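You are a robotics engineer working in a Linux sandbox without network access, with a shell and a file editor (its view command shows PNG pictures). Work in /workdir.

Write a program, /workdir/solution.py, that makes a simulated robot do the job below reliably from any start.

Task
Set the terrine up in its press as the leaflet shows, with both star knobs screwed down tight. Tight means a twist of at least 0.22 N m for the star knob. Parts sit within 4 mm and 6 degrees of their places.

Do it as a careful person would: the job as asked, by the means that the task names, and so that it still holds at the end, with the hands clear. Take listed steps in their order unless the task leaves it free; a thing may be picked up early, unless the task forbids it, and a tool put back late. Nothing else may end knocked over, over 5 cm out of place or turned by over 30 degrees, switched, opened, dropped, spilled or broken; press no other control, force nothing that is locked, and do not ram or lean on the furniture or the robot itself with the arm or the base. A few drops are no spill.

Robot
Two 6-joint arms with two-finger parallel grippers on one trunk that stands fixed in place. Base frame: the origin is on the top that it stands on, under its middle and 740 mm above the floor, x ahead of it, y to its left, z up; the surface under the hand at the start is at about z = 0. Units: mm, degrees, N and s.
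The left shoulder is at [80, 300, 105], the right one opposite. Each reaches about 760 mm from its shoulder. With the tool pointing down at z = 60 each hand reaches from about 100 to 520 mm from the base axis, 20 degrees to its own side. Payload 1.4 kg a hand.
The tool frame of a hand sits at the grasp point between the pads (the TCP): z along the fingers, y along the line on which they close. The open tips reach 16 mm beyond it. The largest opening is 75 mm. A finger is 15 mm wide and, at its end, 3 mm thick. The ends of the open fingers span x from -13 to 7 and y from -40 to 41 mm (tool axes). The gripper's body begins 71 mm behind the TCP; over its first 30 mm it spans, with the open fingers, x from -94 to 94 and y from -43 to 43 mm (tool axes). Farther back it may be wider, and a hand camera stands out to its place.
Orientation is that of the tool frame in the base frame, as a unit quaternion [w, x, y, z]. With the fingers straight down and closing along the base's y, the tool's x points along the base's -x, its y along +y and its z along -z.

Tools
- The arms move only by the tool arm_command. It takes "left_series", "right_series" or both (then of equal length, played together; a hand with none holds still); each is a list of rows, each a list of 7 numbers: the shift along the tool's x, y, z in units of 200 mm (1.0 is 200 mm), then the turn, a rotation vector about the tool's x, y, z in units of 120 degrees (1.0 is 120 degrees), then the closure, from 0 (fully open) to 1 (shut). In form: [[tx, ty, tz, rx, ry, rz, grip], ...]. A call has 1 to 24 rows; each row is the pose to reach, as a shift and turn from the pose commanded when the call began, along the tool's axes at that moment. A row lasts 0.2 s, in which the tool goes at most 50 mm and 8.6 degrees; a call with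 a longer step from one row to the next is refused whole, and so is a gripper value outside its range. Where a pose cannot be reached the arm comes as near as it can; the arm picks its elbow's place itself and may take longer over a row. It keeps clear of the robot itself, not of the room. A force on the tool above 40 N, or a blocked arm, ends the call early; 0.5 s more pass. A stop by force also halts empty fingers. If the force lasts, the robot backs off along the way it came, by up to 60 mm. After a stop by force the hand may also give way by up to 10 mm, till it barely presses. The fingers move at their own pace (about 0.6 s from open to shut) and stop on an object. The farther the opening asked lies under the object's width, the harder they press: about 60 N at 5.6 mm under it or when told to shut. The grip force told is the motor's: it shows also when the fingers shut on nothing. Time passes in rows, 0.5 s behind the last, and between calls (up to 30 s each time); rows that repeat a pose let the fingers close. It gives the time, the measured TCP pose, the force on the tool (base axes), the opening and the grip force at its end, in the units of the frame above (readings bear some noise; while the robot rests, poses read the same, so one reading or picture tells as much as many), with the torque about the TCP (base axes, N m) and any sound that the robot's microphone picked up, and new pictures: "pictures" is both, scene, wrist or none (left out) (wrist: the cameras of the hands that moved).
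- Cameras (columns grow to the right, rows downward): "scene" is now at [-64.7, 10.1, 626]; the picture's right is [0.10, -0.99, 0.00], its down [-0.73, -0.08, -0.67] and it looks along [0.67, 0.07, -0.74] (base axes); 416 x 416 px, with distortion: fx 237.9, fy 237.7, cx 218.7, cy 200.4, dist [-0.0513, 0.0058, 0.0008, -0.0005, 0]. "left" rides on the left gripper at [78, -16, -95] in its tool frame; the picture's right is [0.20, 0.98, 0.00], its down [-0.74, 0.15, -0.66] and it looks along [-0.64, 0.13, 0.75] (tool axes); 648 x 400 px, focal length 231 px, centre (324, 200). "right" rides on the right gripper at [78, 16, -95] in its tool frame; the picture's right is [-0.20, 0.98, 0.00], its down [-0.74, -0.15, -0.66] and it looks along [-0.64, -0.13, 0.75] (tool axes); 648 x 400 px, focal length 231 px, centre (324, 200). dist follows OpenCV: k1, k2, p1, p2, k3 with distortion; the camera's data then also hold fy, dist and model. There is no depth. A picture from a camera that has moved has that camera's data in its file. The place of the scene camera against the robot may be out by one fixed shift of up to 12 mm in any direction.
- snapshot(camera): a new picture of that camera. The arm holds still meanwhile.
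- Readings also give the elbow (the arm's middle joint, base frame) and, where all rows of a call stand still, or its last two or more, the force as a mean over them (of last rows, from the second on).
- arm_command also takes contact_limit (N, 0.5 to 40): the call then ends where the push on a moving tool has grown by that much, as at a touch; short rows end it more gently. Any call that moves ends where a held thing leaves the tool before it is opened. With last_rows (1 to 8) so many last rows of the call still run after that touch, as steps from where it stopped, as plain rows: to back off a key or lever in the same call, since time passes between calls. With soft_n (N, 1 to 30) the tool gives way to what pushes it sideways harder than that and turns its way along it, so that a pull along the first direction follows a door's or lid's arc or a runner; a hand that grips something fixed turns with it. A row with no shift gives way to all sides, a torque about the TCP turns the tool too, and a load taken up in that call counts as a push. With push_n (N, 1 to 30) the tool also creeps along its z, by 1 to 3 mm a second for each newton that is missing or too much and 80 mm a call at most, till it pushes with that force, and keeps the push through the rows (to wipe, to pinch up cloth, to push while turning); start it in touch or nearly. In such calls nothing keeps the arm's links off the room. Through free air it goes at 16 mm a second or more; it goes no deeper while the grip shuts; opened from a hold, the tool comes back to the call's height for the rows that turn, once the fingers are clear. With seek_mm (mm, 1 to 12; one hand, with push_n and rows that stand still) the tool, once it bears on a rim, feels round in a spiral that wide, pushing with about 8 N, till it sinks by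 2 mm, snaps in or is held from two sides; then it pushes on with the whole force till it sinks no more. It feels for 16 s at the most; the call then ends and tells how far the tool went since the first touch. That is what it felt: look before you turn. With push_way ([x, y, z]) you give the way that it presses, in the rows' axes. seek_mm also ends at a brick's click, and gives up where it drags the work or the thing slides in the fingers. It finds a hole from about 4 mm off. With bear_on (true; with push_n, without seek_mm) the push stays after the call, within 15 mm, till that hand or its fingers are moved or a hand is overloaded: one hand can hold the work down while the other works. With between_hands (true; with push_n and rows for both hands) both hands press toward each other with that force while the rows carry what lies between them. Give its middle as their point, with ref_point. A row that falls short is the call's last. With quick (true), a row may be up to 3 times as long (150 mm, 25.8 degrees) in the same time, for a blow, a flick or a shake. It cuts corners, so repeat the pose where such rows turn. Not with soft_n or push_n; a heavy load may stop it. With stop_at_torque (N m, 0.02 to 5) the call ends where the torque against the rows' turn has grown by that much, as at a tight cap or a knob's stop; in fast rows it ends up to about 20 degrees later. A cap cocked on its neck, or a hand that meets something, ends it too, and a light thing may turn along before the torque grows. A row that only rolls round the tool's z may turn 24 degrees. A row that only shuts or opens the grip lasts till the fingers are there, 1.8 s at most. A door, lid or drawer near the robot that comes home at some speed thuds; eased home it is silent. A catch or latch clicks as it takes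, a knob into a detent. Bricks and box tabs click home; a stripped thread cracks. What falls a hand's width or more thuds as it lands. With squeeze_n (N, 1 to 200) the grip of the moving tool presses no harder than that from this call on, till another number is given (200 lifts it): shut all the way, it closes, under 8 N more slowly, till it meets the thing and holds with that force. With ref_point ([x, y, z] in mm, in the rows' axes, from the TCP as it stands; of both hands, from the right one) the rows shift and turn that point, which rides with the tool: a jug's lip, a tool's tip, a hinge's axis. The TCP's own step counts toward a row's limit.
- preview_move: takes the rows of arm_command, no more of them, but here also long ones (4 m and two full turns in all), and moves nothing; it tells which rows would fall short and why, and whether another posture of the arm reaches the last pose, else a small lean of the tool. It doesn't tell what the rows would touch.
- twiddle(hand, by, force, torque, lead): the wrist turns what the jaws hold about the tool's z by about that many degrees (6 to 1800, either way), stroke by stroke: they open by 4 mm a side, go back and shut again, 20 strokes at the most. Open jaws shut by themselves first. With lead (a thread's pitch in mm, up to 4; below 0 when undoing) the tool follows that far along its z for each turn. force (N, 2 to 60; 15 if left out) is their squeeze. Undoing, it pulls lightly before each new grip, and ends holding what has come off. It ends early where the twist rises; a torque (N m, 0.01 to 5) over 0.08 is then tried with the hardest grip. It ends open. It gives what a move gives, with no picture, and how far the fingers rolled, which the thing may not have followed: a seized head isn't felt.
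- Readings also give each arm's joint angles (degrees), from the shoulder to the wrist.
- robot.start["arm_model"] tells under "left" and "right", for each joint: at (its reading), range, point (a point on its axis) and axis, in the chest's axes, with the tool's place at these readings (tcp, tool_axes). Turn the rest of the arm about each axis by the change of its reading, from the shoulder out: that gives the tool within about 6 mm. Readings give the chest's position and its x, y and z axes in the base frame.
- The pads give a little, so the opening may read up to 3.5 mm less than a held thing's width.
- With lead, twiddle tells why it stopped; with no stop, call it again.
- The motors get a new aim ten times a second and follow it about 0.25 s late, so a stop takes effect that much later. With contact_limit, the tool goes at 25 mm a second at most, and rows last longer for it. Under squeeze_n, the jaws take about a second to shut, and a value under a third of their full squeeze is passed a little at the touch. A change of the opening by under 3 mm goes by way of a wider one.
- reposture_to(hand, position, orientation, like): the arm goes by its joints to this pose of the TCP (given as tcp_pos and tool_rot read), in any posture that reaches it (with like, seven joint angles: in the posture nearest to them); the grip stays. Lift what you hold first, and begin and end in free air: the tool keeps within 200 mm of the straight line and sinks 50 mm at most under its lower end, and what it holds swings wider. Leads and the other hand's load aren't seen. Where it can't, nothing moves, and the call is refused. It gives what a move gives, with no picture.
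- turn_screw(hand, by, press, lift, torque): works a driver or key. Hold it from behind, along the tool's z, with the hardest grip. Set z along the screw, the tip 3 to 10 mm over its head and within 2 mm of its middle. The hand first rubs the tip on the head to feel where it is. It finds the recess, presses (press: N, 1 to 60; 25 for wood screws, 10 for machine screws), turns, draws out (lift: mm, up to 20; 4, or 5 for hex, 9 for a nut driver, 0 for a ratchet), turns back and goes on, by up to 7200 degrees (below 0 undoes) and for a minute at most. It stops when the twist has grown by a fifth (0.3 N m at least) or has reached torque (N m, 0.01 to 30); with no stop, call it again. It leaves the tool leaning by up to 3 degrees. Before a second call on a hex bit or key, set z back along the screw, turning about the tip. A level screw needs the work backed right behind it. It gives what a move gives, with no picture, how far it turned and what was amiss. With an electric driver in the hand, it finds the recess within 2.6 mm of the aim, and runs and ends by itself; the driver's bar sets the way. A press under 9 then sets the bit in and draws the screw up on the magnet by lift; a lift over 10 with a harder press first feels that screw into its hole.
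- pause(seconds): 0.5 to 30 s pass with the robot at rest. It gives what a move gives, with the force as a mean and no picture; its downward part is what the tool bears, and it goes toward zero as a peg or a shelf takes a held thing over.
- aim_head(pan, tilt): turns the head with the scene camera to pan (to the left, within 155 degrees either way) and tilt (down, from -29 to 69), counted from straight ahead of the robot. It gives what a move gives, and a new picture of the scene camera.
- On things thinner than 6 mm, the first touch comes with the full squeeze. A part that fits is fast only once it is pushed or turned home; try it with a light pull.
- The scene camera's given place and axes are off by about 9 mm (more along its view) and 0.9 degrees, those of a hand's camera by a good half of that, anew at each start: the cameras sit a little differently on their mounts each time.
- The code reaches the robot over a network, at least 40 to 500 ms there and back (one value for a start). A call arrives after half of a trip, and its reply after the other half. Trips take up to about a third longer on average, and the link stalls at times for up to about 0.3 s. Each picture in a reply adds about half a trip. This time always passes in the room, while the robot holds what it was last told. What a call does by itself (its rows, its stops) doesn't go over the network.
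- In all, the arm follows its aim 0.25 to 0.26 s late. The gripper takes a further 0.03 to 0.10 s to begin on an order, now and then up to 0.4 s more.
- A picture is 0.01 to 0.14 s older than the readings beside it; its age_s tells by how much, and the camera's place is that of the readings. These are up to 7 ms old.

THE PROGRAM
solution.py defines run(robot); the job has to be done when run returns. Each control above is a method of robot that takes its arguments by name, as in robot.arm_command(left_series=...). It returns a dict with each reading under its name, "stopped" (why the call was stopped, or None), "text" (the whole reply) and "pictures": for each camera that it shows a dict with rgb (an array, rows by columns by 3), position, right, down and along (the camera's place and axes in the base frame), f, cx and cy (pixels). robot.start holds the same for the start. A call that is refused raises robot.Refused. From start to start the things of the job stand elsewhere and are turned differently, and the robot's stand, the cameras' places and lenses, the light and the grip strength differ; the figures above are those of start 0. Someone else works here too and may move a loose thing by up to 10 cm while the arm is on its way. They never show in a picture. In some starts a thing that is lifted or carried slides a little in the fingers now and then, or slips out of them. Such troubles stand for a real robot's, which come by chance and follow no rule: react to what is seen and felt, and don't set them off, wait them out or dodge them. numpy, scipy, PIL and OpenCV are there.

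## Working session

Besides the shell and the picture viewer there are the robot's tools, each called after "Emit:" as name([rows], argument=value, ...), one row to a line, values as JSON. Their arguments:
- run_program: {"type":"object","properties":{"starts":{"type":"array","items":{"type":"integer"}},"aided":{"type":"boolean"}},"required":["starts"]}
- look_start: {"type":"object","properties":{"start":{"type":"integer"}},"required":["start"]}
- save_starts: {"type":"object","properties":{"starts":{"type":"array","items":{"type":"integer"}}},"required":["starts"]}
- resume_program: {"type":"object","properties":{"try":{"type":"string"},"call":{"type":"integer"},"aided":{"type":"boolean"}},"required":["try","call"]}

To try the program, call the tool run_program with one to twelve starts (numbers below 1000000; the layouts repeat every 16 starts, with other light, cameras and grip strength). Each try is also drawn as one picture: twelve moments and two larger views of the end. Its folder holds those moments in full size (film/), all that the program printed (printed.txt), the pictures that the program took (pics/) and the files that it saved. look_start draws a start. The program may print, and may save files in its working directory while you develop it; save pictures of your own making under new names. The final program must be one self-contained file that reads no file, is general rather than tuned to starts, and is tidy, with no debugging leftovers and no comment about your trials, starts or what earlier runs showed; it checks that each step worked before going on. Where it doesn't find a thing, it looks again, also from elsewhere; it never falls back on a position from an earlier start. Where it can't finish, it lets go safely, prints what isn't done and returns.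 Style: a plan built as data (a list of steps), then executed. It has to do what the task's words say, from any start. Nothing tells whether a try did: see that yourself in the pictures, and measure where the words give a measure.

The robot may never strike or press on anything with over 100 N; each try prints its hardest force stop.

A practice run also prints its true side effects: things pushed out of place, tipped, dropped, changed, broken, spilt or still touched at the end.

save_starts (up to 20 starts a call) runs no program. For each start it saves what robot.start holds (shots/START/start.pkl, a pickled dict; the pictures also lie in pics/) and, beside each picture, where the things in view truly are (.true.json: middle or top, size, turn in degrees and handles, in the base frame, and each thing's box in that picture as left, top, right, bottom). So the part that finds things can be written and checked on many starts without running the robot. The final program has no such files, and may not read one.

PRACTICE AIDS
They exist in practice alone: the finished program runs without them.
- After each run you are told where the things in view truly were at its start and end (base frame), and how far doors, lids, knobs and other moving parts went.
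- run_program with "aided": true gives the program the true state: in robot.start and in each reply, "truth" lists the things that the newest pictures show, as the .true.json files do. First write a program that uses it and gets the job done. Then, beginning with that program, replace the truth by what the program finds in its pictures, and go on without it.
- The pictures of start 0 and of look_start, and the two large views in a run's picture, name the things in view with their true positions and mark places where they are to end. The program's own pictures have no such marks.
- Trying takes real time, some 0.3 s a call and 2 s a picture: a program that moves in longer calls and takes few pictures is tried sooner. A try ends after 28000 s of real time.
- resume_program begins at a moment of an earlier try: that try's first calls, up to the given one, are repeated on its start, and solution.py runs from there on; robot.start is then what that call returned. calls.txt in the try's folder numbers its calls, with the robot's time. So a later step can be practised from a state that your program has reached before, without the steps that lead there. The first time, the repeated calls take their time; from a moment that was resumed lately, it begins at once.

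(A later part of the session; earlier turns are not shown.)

Emit:
run_program(starts=[48,49,50,51,52,53,54,55,56,57,58,59], aided=true)

```text
start 48: the program ran to its end; ended at 1752 s after 744 calls; force stops 0; side effects: none; picture: runs/018_start48/film.png
truly, at the start (base frame, mm): terrine press middle [380.0, 17.0, 67.0], turned -2.0 degrees; drip tray middle [287.0, 258.0, 10.0], turned 164.0 degrees; terrine mould middle [557.0, 241.0, 30.0], turned -169.0 degrees; pressing plate middle [565.0, -399.0, 18.0], turned 59.0 degrees; bridge bar middle [553.0, -83.0, 6.0], turned -92.0 degrees; pusher block middle [465.0, -233.0, 20.0], turned -140.0 degrees; pusher block middle [399.0, -230.0, 20.0], turned 143.0 degrees; star knob middle [405.0, -93.0, 12.0], turned -155.0 degrees; star knob middle [290.0, -199.0, 12.0], turned -136.0 degrees; tart shell middle [357.0, -487.0, 12.0], turned 124.0 degrees; salmon cone middle [463.0, -518.0, 49.0], turned 90.0 degrees; tart shell middle [277.0, -487.0, 12.0], turned 90.0 degrees; avocado cone middle [527.0, -518.0, 49.0], turned 90.0 degrees; pastry tray middle [317.0, -527.0, 6.0], turned -90.0 degrees; cone stand middle [495.0, -550.0, 15.0], turned -90.0 degrees; tart shell middle [357.0, -567.0, 12.0], turned 141.0 degrees
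truly, at the end (base frame, mm): terrine press middle [380.0, 17.0, 67.0], turned -2.0 degrees; drip tray middle [380.0, 17.0, 21.0], turned 178.0 degrees; terrine mould middle [379.0, 17.0, 45.0], turned 177.0 degrees; pressing plate middle [378.0, 16.0, 78.0], turned 177.0 degrees; bridge bar middle [379.0, 17.0, 116.0], turned 178.0 degrees; star knob middle [498.0, 13.0, 134.0], turned -170.0 degrees; star knob middle [262.0, 22.0, 134.0], turned 132.0 degrees
[78] To place the plate: the plate is not where it was thought to be.
[96] To place the plate: the right arm stopped: stopped in row 10 (right hand): the held thing left the tool; the commanded pose is now
[112] To place the plate: the part has slipped out of the fingers.
[113] To place the plate: the left arm stopped: stopped in row 1 (right hand): the held thing left the tool; the commanded pose is now t
[224] To place the plate: the plate does not go in.
[247] To place the plate: the right arm stopped: stopped in row 7 (right hand): the held thing left the tool; the commanded pose is now 
[511] To fasten the knob: the knob does not go in.
[744] The terrine is in its press and both knobs are tight.
[744] real 3291 cpu 87

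start 49: the program ran to its end; ended at 1349 s after 443 calls; force stops 0; side effects: none; picture: runs/018_start49/film.png
truly, at the start (base frame, mm): terrine press middle [459.0, -220.0, 67.0], turned -70.0 degrees; drip tray middle [173.0, -28.0, 10.0], turned -48.0 degrees; terrine mould middle [559.0, 82.0, 30.0], turned 171.0 degrees; pressing plate middle [571.0, -526.0, 18.0], turned -172.0 degrees; bridge bar middle [315.0, -229.0, 6.0], turned -86.0 degrees; pusher block middle [205.0, -267.0, 20.0], turned -112.0 degrees; pusher block middle [390.0, -556.0, 20.0], turned 131.0 degrees; star knob middle [368.0, -435.0, 12.0], turned 162.0 degrees; star knob middle [285.0, -566.0, 12.0], turned -60.0 degrees; tart shell middle [277.0, -687.0, 12.0], turned 90.0 degrees; pump spout middle [405.0, 452.0, 36.0], turned -90.0 degrees; pastry tray middle [317.0, -727.0, 6.0], turned -90.0 degrees; tart shell middle [277.0, -767.0, 12.0], turned 107.0 degrees; tart shell middle [357.0, -687.0, 12.0], turned 124.0 degrees; drying block middle [405.0, 530.0, 10.0], turned -90.0 degrees; salmon cone middle [463.0, -718.0, 49.0], turned 90.0 degrees
truly, at the end (base frame, mm): terrine press middle [459.0, -220.0, 67.0], turned -70.0 degrees; drip tray middle [459.0, -220.0, 21.0], turned -69.0 degrees; terrine mould middle [459.0, -221.0, 45.0], turned 111.0 degrees; pressing plate middle [457.0, -220.0, 78.0], turned 111.0 degrees; bridge bar middle [458.0, -220.0, 116.0], turned 110.0 degrees; pusher block middle [474.0, -265.0, 90.0], turned 14.0 degrees; pusher block middle [440.0, -176.0, 90.0], turned 166.0 degrees; star knob middle [500.0, -331.0, 134.0], turned -148.0 degrees; star knob middle [418.0, -109.0, 134.0], turned 68.0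 degrees
[102] To place the plate: the plate is not where it was thought to be.
[443] The terrine is in its press and both knobs are tight.
[443] real 2413 cpu 56

start 50: the program ran to its end; ended at 1243 s after 437 calls; force stops 0; side effects: none; picture: runs/018_start50/film.png
truly, at the start (base frame, mm): terrine press middle [365.0, 39.0, 67.0], turned -95.0 degrees; drip tray middle [256.0, 421.0, 10.0], turned 109.0 degrees; terrine mould middle [410.0, 237.0, 30.0], turned -3.0 degrees; pressing plate middle [551.0, -223.0, 18.0], turned 6.0 degrees; bridge bar middle [172.0, 99.0, 6.0], turned 59.0 degrees; pusher block middle [451.0, -135.0, 20.0], turned 77.0 degrees; pusher block middle [314.0, -217.0, 20.0], turned -86.0 degrees; star knob middle [499.0, 23.0, 12.0], turned -34.0 degrees; star knob middle [273.0, -160.0, 12.0], turned -144.0 degrees; tart shell middle [357.0, -387.0, 12.0], turned 124.0 degrees; salmon cone middle [463.0, -418.0, 49.0], turned 90.0 degrees; tart shell middle [277.0, -387.0, 12.0], turned 90.0 degrees; pastry tray middle [317.0, -427.0, 6.0], turned -90.0 degrees; salmon cone middle [463.0, -482.0, 49.0], turned 90.0 degrees; tart shell middle [357.0, -467.0, 12.0], turned 141.0 degrees; cone stand middle [495.0, -450.0, 15.0], turned -90.0 degrees
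truly, at the end (base frame, mm): terrine press middle [364.0, 39.0, 67.0], turned -95.0 degrees; drip tray middle [364.0, 39.0, 21.0], turned -96.0 degrees; terrine mould middle [364.0, 39.0, 45.0], turned -96.0 degrees; pressing plate middle [363.0, 38.0, 78.0], turned 84.0 degrees; bridge bar middle [365.0, 38.0, 116.0], turned 84.0 degrees; pusher block middle [357.0, -10.0, 90.0], turned 86.0 degrees; pusher block middle [368.0, 85.0, 90.0], turned 12.0 degrees; star knob middle [376.0, 156.0, 134.0], turned 10.0 degrees; star knob middle [353.0, -79.0, 134.0], turned -65.0 degrees
[86] To place the plate: the plate is not where it was thought to be.
[178] To place the bar: the right arm stopped: stopped in row 11 (right hand): the held thing left the tool; the commanded pose is now t
[437] The terrine is in its press and both knobs are tight.
[437] real 2223 cpu 57

start 51: the program ran to its end; ended at 1317 s after 534 calls; force stops 0; side effects: none; picture: runs/018_start51/film.png
truly, at the start (base frame, mm): terrine press middle [490.0, 87.0, 67.0], turned 92.0 degrees; drip tray middle [277.0, 238.0, 10.0], turned 16.0 degrees; terrine mould middle [570.0, 393.0, 30.0], turned 38.0 degrees; pressing plate middle [534.0, -308.0, 18.0], turned -35.0 degrees; bridge bar middle [342.0, 8.0, 6.0], turned 88.0 degrees; pusher block middle [353.0, -265.0, 20.0], turned -168.0 degrees; pusher block middle [265.0, 5.0, 20.0], turned 16.0 degrees; star knob middle [218.0, -110.0, 12.0], turned 35.0 degrees; star knob middle [270.0, -205.0, 12.0], turned 23.0 degrees; tart shell middle [357.0, -387.0, 12.0], turned 124.0 degrees; salmon cone middle [463.0, -418.0, 49.0], turned 90.0 degrees; tart shell middle [277.0, -387.0, 12.0], turned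 90.0 degrees; pastry tray middle [317.0, -427.0, 6.0], turned -90.0 degrees; salmon cone middle [463.0, -482.0, 49.0], turned 90.0 degrees; tart shell middle [357.0, -467.0, 12.0], turned 141.0 degrees; cone stand middle [495.0, -450.0, 15.0], turned -90.0 degrees
truly, at the end (base frame, mm): terrine press middle [490.0, 87.0, 67.0], turned 92.0 degrees; drip tray middle [491.0, 87.0, 21.0], turned -88.0 degrees; terrine mould middle [492.0, 86.0, 45.0], turned 93.0 degrees; pressing plate middle [491.0, 87.0, 78.0], turned -88.0 degrees; bridge bar middle [490.0, 87.0, 116.0], turned 92.0 degrees; pusher block middle [492.0, 39.0, 90.0], turned -76.0 degrees; pusher block middle [488.0, 135.0, 90.0], turned 63.0 degrees; star knob middle [485.0, 205.0, 134.0], turned 100.0 degrees; star knob middle [495.0, -31.0, 134.0], turned 101.0 degrees
[45] To place the mould: the mould is not where it was thought to be.
[111] To place the plate: the plate is not where it was thought to be.
[205] To place the plate: the plate does not go in.
[534] The terrine is in its press and both knobs are tight.
[534] real 2420 cpu 69

start 52: the program ran to its end; ended at 1046 s after 400 calls; force stops 0; side effects: none; picture: runs/018_start52/film.png
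truly, at the start (base frame, mm): terrine press middle [393.0, -66.0, 67.0], turned -91.0 degrees; drip tray middle [380.0, 241.0, 10.0], turned 95.0 degrees; terrine mould middle [648.0, 221.0, 30.0], turned -77.0 degrees; pressing plate middle [562.0, -437.0, 18.0], turned 131.0 degrees; bridge bar middle [186.0, -124.0, 6.0], turned 49.0 degrees; pusher block middle [345.0, -372.0, 20.0], turned -35.0 degrees; pusher block middle [251.0, -301.0, 20.0], turned 34.0 degrees; star knob middle [375.0, -271.0, 12.0], turned -27.0 degrees; star knob middle [468.0, -321.0, 12.0], turned -49.0 degrees; tart shell middle [357.0, -537.0, 12.0], turned 124.0 degrees; salmon cone middle [463.0, -568.0, 49.0], turned 90.0 degrees; tart shell middle [277.0, -537.0, 12.0], turned 90.0 degrees; avocado cone middle [527.0, -568.0, 49.0], turned 90.0 degrees; pastry tray middle [317.0, -577.0, 6.0], turned -90.0 degrees; pump spout middle [405.0, 602.0, 36.0], turned -90.0 degrees; cone stand middle [495.0, -600.0, 15.0], turned -90.0 degrees
truly, at the end (base frame, mm): terrine press middle [393.0, -66.0, 67.0], turned -91.0 degrees; drip tray middle [393.0, -67.0, 21.0], turned 89.0 degrees; terrine mould middle [393.0, -66.0, 45.0], turned 89.0 degrees; pressing plate middle [392.0, -66.0, 78.0], turned -91.0 degrees; bridge bar middle [393.0, -65.0, 116.0], turned 89.0 degrees; pusher block middle [391.0, -115.0, 90.0], turned 25.0 degrees; pusher block middle [393.0, -19.0, 90.0], turned 20.0 degrees; star knob middle [391.0, -184.0, 134.0], turned 21.0 degrees; star knob middle [395.0, 52.0, 134.0], turned -27.0 degrees
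[400] The terrine is in its press and both knobs are tight.
[400] real 1969 cpu 43

start 53: the program ran to its end; ended at 2161 s after 919 calls; force stops 0; side effects: none; picture: runs/018_start53/film.png
truly, at the start (base frame, mm): terrine press middle [297.0, -34.0, 67.0], turned -171.0 degrees; drip tray middle [472.0, 339.0, 10.0], turned -90.0 degrees; terrine mould middle [600.0, 422.0, 30.0], turned 68.0 degrees; pressing plate middle [599.0, -249.0, 18.0], turned -55.0 degrees; bridge bar middle [211.0, 220.0, 6.0], turned 84.0 degrees; pusher block middle [408.0, 97.0, 20.0], turned -130.0 degrees; pusher block middle [456.0, 81.0, 20.0], turned -79.0 degrees; star knob middle [507.0, 157.0, 12.0], turned 29.0 degrees; star knob middle [351.0, -176.0, 12.0], turned -3.0 degrees; salmon cone middle [463.0, -368.0, 49.0], turned 90.0 degrees; tart shell middle [357.0, -337.0, 12.0], turned 124.0 degrees; avocado cone middle [527.0, -368.0, 49.0], turned 90.0 degrees; salmon cone middle [463.0, -432.0, 49.0], turned 90.0 degrees; pastry tray middle [317.0, -377.0, 6.0], turned -90.0 degrees; tart shell middle [277.0, -337.0, 12.0], turned 90.0 degrees; tart shell middle [357.0, -417.0, 12.0], turned 141.0 degrees
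truly, at the end (base frame, mm): terrine press middle [297.0, -34.0, 67.0], turned -171.0 degrees; drip tray middle [298.0, -33.0, 21.0], turned 9.0 degrees; terrine mould middle [299.0, -34.0, 45.0], turned 8.0 degrees; pressing plate middle [297.0, -34.0, 78.0], turned -172.0 degrees; bridge bar middle [297.0, -34.0, 116.0], turned 9.0 degrees; pusher block middle [249.0, -41.0, 90.0], turned -152.0 degrees; pusher block middle [344.0, -27.0, 90.0], turned -71.0 degrees; star knob middle [181.0, -52.0, 134.0], turned -43.0 degrees; star knob middle [414.0, -16.0, 134.0], turned -34.0 degrees
[55] To place the mould: the mould is not where it was thought to be.
[117] To place the plate: the right arm stopped: stopped in row 11 (right hand): the held thing left the tool; the commanded pose is now
[229] To place the plate: the plate does not go in.
[339] To place the plate: the plate does not go in.
[449] To place the plate: the plate does not go in.
[554] To place the plate: the plate does not go in.
[577] To place the plate: the right arm stopped: stopped in row 9 (right hand): the held thing left the tool; the commanded pose is now 
[919] The terrine is in its press and both knobs are tight.
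[919] real 4005 cpu 101

start 54: the program ran to its end; ended at 1189 s after 394 calls; force stops 0; side effects: none; picture: runs/018_start54/film.png
truly, at the start (base frame, mm): terrine press middle [352.0, 148.0, 67.0], turned -106.0 degrees; drip tray middle [195.0, 441.0, 10.0], turned 96.0 degrees; terrine mould middle [577.0, 431.0, 30.0], turned -157.0 degrees; pressing plate middle [463.0, -209.0, 18.0], turned 125.0 degrees; bridge bar middle [205.0, 126.0, 6.0], turned -95.0 degrees; pusher block middle [77.0, -23.0, 20.0], turned -50.0 degrees; pusher block middle [367.0, -55.0, 20.0], turned 45.0 degrees; star knob middle [116.0, 113.0, 12.0], turned 179.0 degrees; star knob middle [343.0, -186.0, 12.0], turned 11.0 degrees; salmon cone middle [413.0, -368.0, 49.0], turned 90.0 degrees; avocado cone middle [477.0, -368.0, 49.0], turned 90.0 degrees; tart shell middle [307.0, -337.0, 12.0], turned 124.0 degrees; salmon cone middle [413.0, -432.0, 49.0], turned 90.0 degrees; cone stand middle [445.0, -400.0, 15.0], turned -90.0 degrees; avocado cone middle [477.0, -432.0, 49.0], turned 90.0 degrees; tart shell middle [307.0, -417.0, 12.0], turned 141.0 degrees
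truly, at the end (base frame, mm): terrine press middle [352.0, 148.0, 67.0], turned -106.0 degrees; drip tray middle [351.0, 148.0, 21.0], turned -106.0 degrees; terrine mould middle [352.0, 149.0, 45.0], turned 74.0 degrees; pressing plate middle [351.0, 147.0, 78.0], turned -106.0 degrees; bridge bar middle [352.0, 147.0, 116.0], turned -106.0 degrees; pusher block middle [364.0, 192.0, 90.0], turned 23.0 degrees; pusher block middle [338.0, 100.0, 90.0], turned 59.0 degrees; star knob middle [320.0, 35.0, 134.0], turned -78.0 degrees; star knob middle [385.0, 262.0, 134.0], turned -1.0 degrees; tart shell middle [227.0, -417.0, 12.0], turned 107.0 degrees; tart shell middle [227.0, -337.0, 12.0], turned 90.0 degrees
[394] The terrine is in its press and both knobs are tight.
[394] real 2167 cpu 41

start 55: the program ran to its end; ended at 1304 s after 738 calls; force stops 0; side effects: none; picture: runs/018_start55/film.png
truly, at the start (base frame, mm): terrine press middle [458.0, 21.0, 67.0], turned 90.0 degrees; drip tray middle [305.0, 319.0, 10.0], turned 152.0 degrees; terrine mould middle [494.0, 326.0, 30.0], turned -64.0 degrees; pressing plate middle [449.0, -224.0, 18.0], turned -76.0 degrees; bridge bar middle [264.0, 11.0, 6.0], turned 90.0 degrees; pusher block middle [345.0, 3.0, 20.0], turned -41.0 degrees; pusher block middle [290.0, -263.0, 20.0], turned 35.0 degrees; star knob middle [345.0, 82.0, 12.0], turned -4.0 degrees; star knob middle [184.0, -98.0, 12.0], turned -113.0 degrees; tart shell middle [357.0, -387.0, 12.0], turned 124.0 degrees; salmon cone middle [463.0, -418.0, 49.0], turned 90.0 degrees; tart shell middle [277.0, -387.0, 12.0], turned 90.0 degrees; pastry tray middle [317.0, -427.0, 6.0], turned -90.0 degrees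; salmon cone middle [463.0, -482.0, 49.0], turned 90.0 degrees; tart shell middle [357.0, -467.0, 12.0], turned 141.0 degrees; cone stand middle [495.0, -450.0, 15.0], turned -90.0 degrees
truly, at the end (base frame, mm): terrine press middle [458.0, 21.0, 67.0], turned 90.0 degrees; drip tray middle [459.0, 20.0, 21.0], turned 90.0 degrees; terrine mould middle [461.0, 19.0, 45.0], turned -90.0 degrees; pressing plate middle [462.0, 19.0, 78.0], turned -90.0 degrees; bridge bar middle [264.0, 11.0, 6.0], turned 90.0 degrees; pusher block middle [345.0, 3.0, 20.0], turned -41.0 degrees; pusher block middle [290.0, -263.0, 20.0], turned 35.0 degrees; star knob middle [345.0, 82.0, 12.0], turned -4.0 degrees; star knob middle [184.0, -98.0, 12.0], turned -113.0 degrees
[187] To place the plate: the plate does not go in.
[207] To place the plate: the plate cannot be set down as it is held.
[325] To place the plate: the plate does not go in.
[445] To place the plate: the plate does not go in.
[564] To place the plate: the plate does not go in.
[614] To place the plate: the plate is not seen to sit well.
[658] To place the plate: the plate is not seen to sit well.
[685] To place the plate: the plate is not seen to sit well.
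[721] To place the plate: the plate is not seen to sit well.
[733] To place the plate: the plate is not where it was thought to be.
[738] Not done: place the plate, place the block, place the block, place the bar, fasten the knob, fasten the knob.
[738] real 2529 cpu 88

start 56: the program ran to its end; ended at 1378 s after 538 calls; force stops 0; side effects: none; picture: runs/018_start56/film.png
truly, at the start (base frame, mm): terrine press middle [403.0, 102.0, 67.0], turned 163.0 degrees; drip tray middle [264.0, 340.0, 10.0], turned 165.0 degrees; terrine mould middle [579.0, 355.0, 30.0], turned 167.0 degrees; pressing plate middle [465.0, -287.0, 18.0], turned -95.0 degrees; bridge bar middle [203.0, -53.0, 6.0], turned -95.0 degrees; pusher block middle [380.0, -125.0, 20.0], turned 6.0 degrees; pusher block middle [382.0, -226.0, 20.0], turned 88.0 degrees; star knob middle [173.0, -238.0, 12.0], turned 75.0 degrees; star knob middle [597.0, -257.0, 12.0], turned 16.0 degrees; tart shell middle [357.0, -387.0, 12.0], turned 124.0 degrees; salmon cone middle [463.0, -418.0, 49.0], turned 90.0 degrees; tart shell middle [277.0, -387.0, 12.0], turned 90.0 degrees; pastry tray middle [317.0, -427.0, 6.0], turned -90.0 degrees; salmon cone middle [463.0, -482.0, 49.0], turned 90.0 degrees; tart shell middle [357.0, -467.0, 12.0], turned 141.0 degrees; cone stand middle [495.0, -450.0, 15.0], turned -90.0 degrees
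truly, at the end (base frame, mm): terrine press middle [403.0, 102.0, 67.0], turned 163.0 degrees; drip tray middle [404.0, 102.0, 21.0], turned 163.0 degrees; terrine mould middle [403.0, 102.0, 45.0], turned 163.0 degrees; pressing plate middle [402.0, 101.0, 78.0], turned -17.0 degrees; bridge bar middle [403.0, 101.0, 116.0], turned -17.0 degrees; pusher block middle [356.0, 115.0, 90.0], turned 2.0 degrees; pusher block middle [448.0, 86.0, 90.0], turned 158.0 degrees; star knob middle [290.0, 137.0, 134.0], turned -174.0 degrees; star knob middle [516.0, 67.0, 134.0], turned 58.0 degrees
[259] To place the bar: the bar does not go in.
[272] To place the bar: the bar is not where it was thought to be.
[538] The terrine is in its press and both knobs are tight.
[538] real 2519 cpu 51

start 57: the program ran to its end; ended at 1275 s after 485 calls; force stops 0; side effects: none; picture: runs/018_start57/film.png
truly, at the start (base frame, mm): terrine press middle [313.0, 117.0, 67.0], turned -88.0 degrees; drip tray middle [232.0, 411.0, 10.0], turned -1.0 degrees; terrine mould middle [421.0, 465.0, 30.0], turned 97.0 degrees; pressing plate middle [398.0, -177.0, 18.0], turned -91.0 degrees; bridge bar middle [127.0, 98.0, 6.0], turned -67.0 degrees; pusher block middle [336.0, -85.0, 20.0], turned 135.0 degrees; pusher block middle [153.0, -232.0, 20.0], turned 118.0 degrees; star knob middle [74.0, -89.0, 12.0], turned 32.0 degrees; star knob middle [258.0, -140.0, 12.0], turned 58.0 degrees; avocado cone middle [427.0, -368.0, 49.0], turned 90.0 degrees; salmon cone middle [363.0, -368.0, 49.0], turned 90.0 degrees; cone stand middle [395.0, -400.0, 15.0], turned -90.0 degrees; avocado cone middle [427.0, -432.0, 49.0], turned 90.0 degrees; salmon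 cone middle [363.0, -432.0, 49.0], turned 90.0 degrees; tart shell middle [257.0, -337.0, 12.0], turned 124.0 degrees; tart shell middle [257.0, -417.0, 12.0], turned 141.0 degrees
truly, at the end (base frame, mm): terrine press middle [313.0, 117.0, 67.0], turned -88.0 degrees; drip tray middle [314.0, 116.0, 21.0], turned -89.0 degrees; terrine mould middle [315.0, 116.0, 45.0], turned -89.0 degrees; pressing plate middle [315.0, 115.0, 78.0], turned -89.0 degrees; bridge bar middle [312.0, 117.0, 116.0], turned -88.0 degrees; pusher block middle [315.0, 162.0, 90.0], turned 134.0 degrees; pusher block middle [316.0, 66.0, 90.0], turned 179.0 degrees; star knob middle [309.0, 235.0, 134.0], turned 165.0 degrees; star knob middle [317.0, -1.0, 134.0], turned 30.0 degrees; tart shell middle [177.0, -417.0, 12.0], turned 107.0 degrees; tart shell middle [177.0, -337.0, 12.0], turned 90.0 degrees
[23] To place the tray: the tray is not where it was thought to be.
[155] To place the block: the right arm stopped: out of reach.
[161] To place the block: the right arm stopped: out of reach.
[234] To place the bar: the bar is not seen to sit well.
[240] To place the bar: the bar is not where it was thought to be.
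[485] The terrine is in its press and both knobs are tight.
[485] real 2402 cpu 62

start 58: the program ran to its end; ended at 1056 s after 385 calls; force stops 0; side effects: none; picture: runs/018_start58/film.png
truly, at the start (base frame, mm): terrine press middle [295.0, -148.0, 67.0], turned -162.0 degrees; drip tray middle [384.0, 273.0, 10.0], turned -101.0 degrees; terrine mould middle [504.0, 262.0, 30.0], turned -99.0 degrees; pressing plate middle [510.0, -348.0, 18.0], turned -84.0 degrees; bridge bar middle [258.0, 196.0, 6.0], turned -91.0 degrees; pusher block middle [499.0, -124.0, 20.0], turned 0.0 degrees; pusher block middle [350.0, -300.0, 20.0], turned 78.0 degrees; star knob middle [296.0, -328.0, 12.0], turned 100.0 degrees; star knob middle [433.0, 60.0, 12.0], turned 167.0 degrees; tart shell middle [357.0, -487.0, 12.0], turned 124.0 degrees; salmon cone middle [463.0, -518.0, 49.0], turned 90.0 degrees; tart shell middle [277.0, -487.0, 12.0], turned 90.0 degrees; avocado cone middle [527.0, -518.0, 49.0], turned 90.0 degrees; pastry tray middle [317.0, -527.0, 6.0], turned -90.0 degrees; cone stand middle [495.0, -550.0, 15.0], turned -90.0 degrees; tart shell middle [357.0, -567.0, 12.0], turned 141.0 degrees
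truly, at the end (base frame, mm): terrine press middle [295.0, -149.0, 67.0], turned -162.0 degrees; drip tray middle [295.0, -149.0, 21.0], turned 18.0 degrees; terrine mould middle [295.0, -150.0, 45.0], turned 18.0 degrees; pressing plate middle [296.0, -149.0, 78.0], turned 18.0 degrees; bridge bar middle [294.0, -149.0, 116.0], turned -162.0 degrees; pusher block middle [341.0, -133.0, 90.0], turned -42.0 degrees; pusher block middle [249.0, -163.0, 90.0], turned 81.0 degrees; star knob middle [183.0, -185.0, 134.0], turned 117.0 degrees; star knob middle [407.0, -112.0, 134.0], turned 170.0 degrees
[385] The terrine is in its press and both knobs are tight.
[385] real 1982 cpu 40

start 59: the program ran to its end; ended at 1185 s after 435 calls; force stops 0; side effects: none; picture: runs/018_start59/film.png
truly, at the start (base frame, mm): terrine press middle [322.0, -58.0, 67.0], turned -90.0 degrees; drip tray middle [326.0, 310.0, 10.0], turned -73.0 degrees; terrine mould middle [557.0, 285.0, 30.0], turned -93.0 degrees; pressing plate middle [442.0, -367.0, 18.0], turned -78.0 degrees; bridge bar middle [162.0, 43.0, 6.0], turned 92.0 degrees; pusher block middle [339.0, -258.0, 20.0], turned -24.0 degrees; pusher block middle [459.0, -76.0, 20.0], turned 101.0 degrees; star knob middle [465.0, -134.0, 12.0], turned 119.0 degrees; star knob middle [357.0, -359.0, 12.0], turned -98.0 degrees; salmon cone middle [413.0, -518.0, 49.0], turned 90.0 degrees; tart shell middle [307.0, -487.0, 12.0], turned 124.0 degrees; avocado cone middle [477.0, -518.0, 49.0], turned 90.0 degrees; tart shell middle [227.0, -487.0, 12.0], turned 90.0 degrees; cone stand middle [445.0, -550.0, 15.0], turned -90.0 degrees; pastry tray middle [267.0, -527.0, 6.0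], turned -90.0 degrees; salmon cone middle [413.0, -582.0, 49.0], turned 90.0 degrees
truly, at the end (base frame, mm): terrine press middle [321.0, -58.0, 67.0], turned -90.0 degrees; drip tray middle [320.0, -58.0, 21.0], turned -90.0 degrees; terrine mould middle [321.0, -60.0, 45.0], turned -90.0 degrees; pressing plate middle [320.0, -60.0, 78.0], turned -90.0 degrees; bridge bar middle [320.0, -57.0, 116.0], turned 90.0 degrees; pusher block middle [320.0, -12.0, 90.0], turned 8.0 degrees; pusher block middle [320.0, -109.0, 90.0], turned 86.0 degrees; star knob middle [322.0, -176.0, 134.0], turned 97.0 degrees; star knob middle [320.0, 60.0, 134.0], turned 15.0 degrees; tart shell middle [227.0, -487.0, 12.0], turned 90.0 degrees; tart shell middle [227.0, -567.0, 12.0], turned 107.0 degrees
[42] To place the tray: the left arm stopped: stopped in row 8 (left hand): the held thing left the tool; the commanded pose is now the
[435] The terrine is in its press and both knobs are tight.
[435] real 2171 cpu 57
```

```bash
cd /workdir/runs; for r in 018_start*; do grep -B1 "PRINT.*not where" $r/say.txt | grep -v '^--' | grep -v PRINT | sed "s/^/${r:9} /" | cut -c1-210; done; echo; sed -n '/^\[9[0-9]\]/,/^\[135\]/p' 018_start55/say.txt | grep -v "obs right press\|ADOPT" | cut -c1-200 | head -60
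```

```text
48 [78]    obs right plate FAIL s0.01 l941 [-0.6  0.6  0.5  0.1  0.   0.4] wide s0.07 at [ 567.3 -398.3   18. ] err [-76.7  61.7  -0. ] yaw 1.8 tilt 0
49 [102]    obs right plate FAIL s0.04 l946 [ 0.3  0.4  0.2  0.   0.  -0. ] wide s0.08 at [ 568.  -533.5   18. ] err [-80.   34.5  -0. ] yaw -2.2 tilt 0
50 [86]    obs right plate FAIL s0.02 l1014 [-0.4 -0.1  0.2  0.   0.   0. ] wide s0.12 at [ 551.7 -223.7   18. ] err [-26.3 -67.7  -0. ] yaw 4.0 tilt 0
51 [45]    obs left mould FAIL s0.02 l490 [-1.   1.   1.1  0.1  0.2  0.2] wide s0.39 [-20.8  37.4   1.7   0.2   0.3  -0. ] at [572.6 394.2  30. ] err [-52.4  11.2   0. ] yaw 0.9 tilt 0
51 [111]    obs right plate none s0.47 l1005 [ 0.5 -2.6  1.6  0.1 -0.7 -0. ] wide s0.47 at [ 537.9 -306.7   18. ] err [ 3.9  1.3 -0. ] yaw 0.2 tilt 0
53 [55]    obs left mould FAIL s0.17 l377 [ -2.2 -10.3  -0.9  -0.7   0.    0.8] wide s0.18 at [606.1 418.5  30. ] err [-48.9 -18.5  -0. ] yaw -1.2 tilt 0
55 [733]    obs right plate none s0.47 l516 [-3.4 -0.7  1.3  0.7  0.8 -0.1] wide s0.52 at [464.7  24.9  76.5] err [ 2.7  5.9 -1.5] yaw 0.7 tilt 0
56 [272]    obs left bar none s0.56 l485 [-1.4 -1.8 -0.8 -0.2  0.1 -0.1] wide s0.57 at [451.4 241.4   6. ] err [ 54.4 -55.6  -0. ] yaw -0.2 tilt 0
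57 [23]    obs left tray FAIL s0.02 l1342 [ 1.3  0.7  0.8  0.1 -0.3  0. ] wide s0.22 [-4.3 19.1 -0.   0.   0.1 -2.3] at [229.6 416.5  10. ] err [14.6 68.5  0. ] yaw 3.3 tilt 0
57 [240]    obs left bar none s0.39 l541 [ 0.7  0.4  2.6 -2.  -2.8  0.6] wide s0.38 at [296.  131.6 120.4] err [ 70.   17.6 114.4] yaw 7.8 tilt 0

[91]    obs right mould OK s0.69 l337 [ 3.8 -3.6 -5.2 -0.5 -0.7  0. ] wide s0.69 at [469.7  23.3  44.9] err [11.7  3.3 -0.1] yaw -2.8 tilt 0
[91]    obs right plate* OK s0.46 l997 [ 0.1 -0.9  0.1 -0.4 -0.1 -0.1] wide s0.46 at [471.9  26.9 110.9] err [ 0.9 10.9 10.9] yaw -0.7 tilt 2
[92]       mv insert.settle.glide [ 3.1 -2.4 26.7 -0.8 -1.1 -0.1] F [-0.2, -1.8, -0.7] w 35.5
[93]       mv insert.settle.glide [ 2.7 -2.  25.9 -0.6 -0.8  0.1] F [-3.1, -3.1, -1.5] w 35.5
[94]    obs right mould OK s0.69 l328 [ 1.6 -1.1 -1.3 -0.2 -0.2 -0.1] wide s0.69 at [469.5  22.9  44.8] err [11.5  2.9 -0.2] yaw -2.8 tilt 0
[94]    obs right plate* OK s0.48 l999 [ 0.  -0.6  0.2 -0.3 -0.  -0.1] wide s0.52 at [472.4  27.5 105.1] err [ 0.4 10.5 11.1] yaw -0.8 tilt 1
[95]       mv insert.settle.glide [ 4.4 -3.3 27.3 -1.1 -1.2  0.1] F [4.5, 4.1, 4.0] w 35.5
[96]       mv insert.settle.glide [ 2.9 -3.5 24.9 -0.9 -1.2 -0.3] F [-2.1, -3.1, 2.2] w 35.5
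[97]       mv insert.settle.glide [ 4.4 -2.1 24.4 -0.8 -1.2 -0.1] F [-0.8, -1.6, 4.6] w 35.5
[98]       mv insert.settle.glide [ 2.5 -3.2 23.7 -0.8 -1.2 -0.3] F [-4.0, -3.3, 1.7] w 35.5
[99]       mv insert.settle.glide [ 4.1 -1.7 24.  -0.6 -0.8 -0.1] F [-3.7, -4.0, 1.3] w 35.5
[100]       mv insert.sinks.glide [ 1.9 -5.1 24.9 -2.1 -1.7 -0.2] F [-1.3, -1.2, 0.1] w 35.5
[102]       mv insert.sinks.wiggle [ 4.  -5.9 24.4 -1.8 -1.6 -0.4] F [4.2, 4.9, 4.8] w 35.5
[103]       mv place.insert.glide [ 3.6 -6.1 26.7 -2.  -1.7 -0.2] F [-3.4, -2.5, -4.0] w 35.5
[103]    ASIDE [-0.3 -0.5  0.   0.   0.   0.2]
[104]       mv insert.settle.glide [ 2.4 -1.4 25.1 -0.3 -0.7  0.4] F [1.1, 1.2, 0.0] w 35.5
[105]       mv insert.settle.glide [ 1.3 -1.5 24.5 -0.2 -0.6  0. ] F [-4.4, -3.5, -1.0] w 35.5
[106]    obs right mould OK s0.69 l327 [ 2.2 -1.6 -0.9 -0.2 -0.1 -0.2] wide s0.70 at [469.2  22.3  44.8] err [11.2  2.3 -0.2] yaw -2.9 tilt 0
[106]    obs right plate* OK s0.49 l1000 [-0.1 -0.1  0.1  0.   0.  -0. ] wide s0.52 at [472.2  26.4 103.2] err [1.2 8.4 9.2] yaw -0.8 tilt 1
[107]       mv insert.settle.glide [ 3.6 -3.3 25.6 -1.1 -1.3  0.2] F [-2.1, -2.5, -2.1] w 35.5
[108]       mv insert.settle.glide [ 1.8 -2.7 25.3 -0.9 -0.9  0.2] F [-0.8, -0.6, 0.5] w 35.5
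[109]       mv insert.settle.glide [ 1.7 -2.3 24.6 -0.7 -0.8  0. ] F [-1.6, -2.1, 1.0] w 35.5
[110]       mv insert.settle.glide [ 2.1 -1.9 23.7 -0.4 -0.7  0.1] F [-3.6, -2.4, 3.0] w 35.5
[111]       mv insert.settle.glide [ 2.1 -2.6 24.1 -0.5 -0.7  0. ] F [-1.2, -1.8, 4.9] w 35.5
[112]       mv insert.sinks.glide [ 3.7 -4.9 24.3 -2.2 -1.6  0.2] F [-2.2, -1.2, 1.2] w 35.5
[114]       mv insert.sinks.wiggle [ 4.5 -5.9 24.2 -1.8 -1.5 -0.1] F [3.6, 5.0, 3.8] w 35.5
[115]       mv place.insert.glide [ 4.9 -6.9 25.4 -2.2 -1.7  0.2] F [3.6, 5.5, 2.0] w 35.5
[115]    ASIDE [-0.3 -0.5  0.   0.   0.   0.2]
[116]       mv insert.settle.glide [ 1.9 -1.2 24.8 -0.4 -0.7  0. ] F [-4.2, -2.4, -0.4] w 35.5
[117]       mv insert.settle.glide [ 2.7 -2.3 25.2 -0.2 -0.7  0.1] F [3.4, 3.8, 4.4] w 35.5
[118]    obs right mould OK s0.69 l370 [ 1.3 -0.3  0.1 -0.1 -0.1 -0.1] wide s0.68 at [469.   22.1  44.8] err [10.   2.1 -0.2] yaw -3.0 tilt 0
[118]    obs right plate* OK s0.49 l1001 [-0.1 -0.  -0.   0.1  0.1 -0. ] wide s0.52 at [471.8  26.8 102.7] err [0.8 8.8 8.7] yaw -0.8 tilt 1
[119]       mv insert.settle.glide [ 3.8 -3.2 25.2 -1.  -1.2  0.2] F [-0.3, 0.0, -0.1] w 35.5
[120]       mv insert.settle.glide [ 3.9 -3.4 23.9 -0.8 -1.1  0.3] F [2.1, 2.8, 4.8] w 35.2
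[121]       mv insert.settle.glide [ 3.7 -3.2 23.  -0.8 -1.2  0.2] F [-2.3, -1.3, 2.3] w 35.2
[122]       mv insert.settle.glide [ 3.2 -3.  23.2 -0.6 -1.   0. ] F [-5.2, -4.6, -0.1] w 35.2
[123]       mv insert.settle.glide [ 3.1 -2.6 22.8 -0.6 -1.   0.1] F [-4.3, -4.3, -0.9] w 35.2
[124]       mv insert.sinks.glide [ 3.4 -5.4 23.8 -2.1 -1.5  0.2] F [3.8, 4.3, 4.4] w 35.2
[126]       mv insert.sinks.wiggle [ 4.2 -6.5 24.1 -2.1 -1.5 -0.1] F [3.5, 4.5, 4.5] w 35.2
[127]       mv place.insert.glide [ 3.1 -6.3 24.8 -2.3 -1.6  0.3] F [-2.7, -2.1, -3.0] w 35.2
[127]    ASIDE [-0.3 -0.5  0.   0.   0.   0.2]
[128]       mv insert.settle.glide [ 1.6 -2.3 25.  -0.6 -0.7 -0. ] F [0.5, 0.2, -0.1] w 35.2
[129]       mv insert.settle.glide [ 1.3 -2.4 24.9 -0.4 -0.5  0.2] F [-2.2, -0.2, 0.2] w 35.2
[130]    obs right mould OK s0.69 l319 [ 1.3 -0.1 -0.3 -0.1 -0.1 -0.1] wide s0.69 at [469.   21.9  44.8] err [10.   2.9 -0.2] yaw -3.0 tilt 0
[130]    obs right plate* OK s0.47 l1001 [-0.1 -0.1 -0.  -0.1  0.  -0. ] wide s0.52 at [471.4  25.2 102.8] err [0.4 8.2 8.8] yaw -0.8 tilt 1
[131]       mv insert.settle.glide [ 3.1 -3.2 24.8 -1.  -1.1  0.2] F [-3.8, -4.1, -2.7] w 35.2
[132]       mv insert.settle.glide [ 3.  -3.6 24.  -0.9 -1.1  0.2] F [2.3, 2.9, 4.5] w 35.2
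[133]       mv insert.settle.glide [ 3.3 -2.4 23.6 -0.7 -1.1 -0. ] F [-1.9, -1.2, 2.1] w 35.2
[134]       mv insert.settle.glide [ 2.6 -2.6 23.4 -0.5 -0.8 -0. ] F [-4.1, -5.0, -0.1] w 35.2
[135]       mv insert.settle.glide [ 2.9 -2.6 23.9 -0.6 -0.9 -0. ] F [0.8, 2.3, 4.9] w 35.2
```

```bash
cd /workdir; ls; ls src dev; wc -l src/*; cat mk.sh; ls runs | tail -15
```

```text
__pycache__
dev
mk.sh
old
pics
runs
shots
solution.py
src
start0
v
dev:
base.py
c1.pkl
c1.py
c2.py
c3.pkl
c3.py
c4.py
c5.py
col.py
core.py
dims.py
e1.py
e2.py
e3.py
e4.py
ed.py
fr.py
g1.pkl
g1.py
g2.pkl
g2.py
g3.pkl
g3.py
g4.py
g5.pkl
g5.py
k1.py
k2.py
k3.py
k4.py
kin0.py
lay.py
mk0.pkl
mock.py
mockall.sh
mont.py
mv0.py
off.py
ov.py
reach.py
sb.py
sb2.py
sc.py
scenes.pkl
smoke.py
st.py
t1.py
t2.py
t3.py
t4.py
tb.py
tl.py
tq.py
ts.py
tw.py
vis0.py

src:
a_geometry.py
b_parts.py
c_vision.py
d_belief.py
e_arm.py
f_room.py
g_planner.py
h_survey.py
i_job.py
z_dev.py
  177 src/a_geometry.py
  159 src/b_parts.py
  199 src/c_vision.py
  128 src/d_belief.py
  225 src/e_arm.py
  108 src/f_room.py
  173 src/g_planner.py
  155 src/h_survey.py
  483 src/i_job.py
   69 src/z_dev.py
 1876 total
#!/bin/bash
# mk.sh [extra files]: development build
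cd /workdir/src; cat [a-i]_*.py z_dev.py "$@" > ../solution.py; cat [a-i]_*.py > ../dev/core.py; python3 -m py_compile ../solution.py
016_start42
016_start44
016_start46
018_start48
018_start49
018_start50
018_start51
018_start52
018_start53
018_start54
018_start55
018_start56
018_start57
018_start58
018_start59
```

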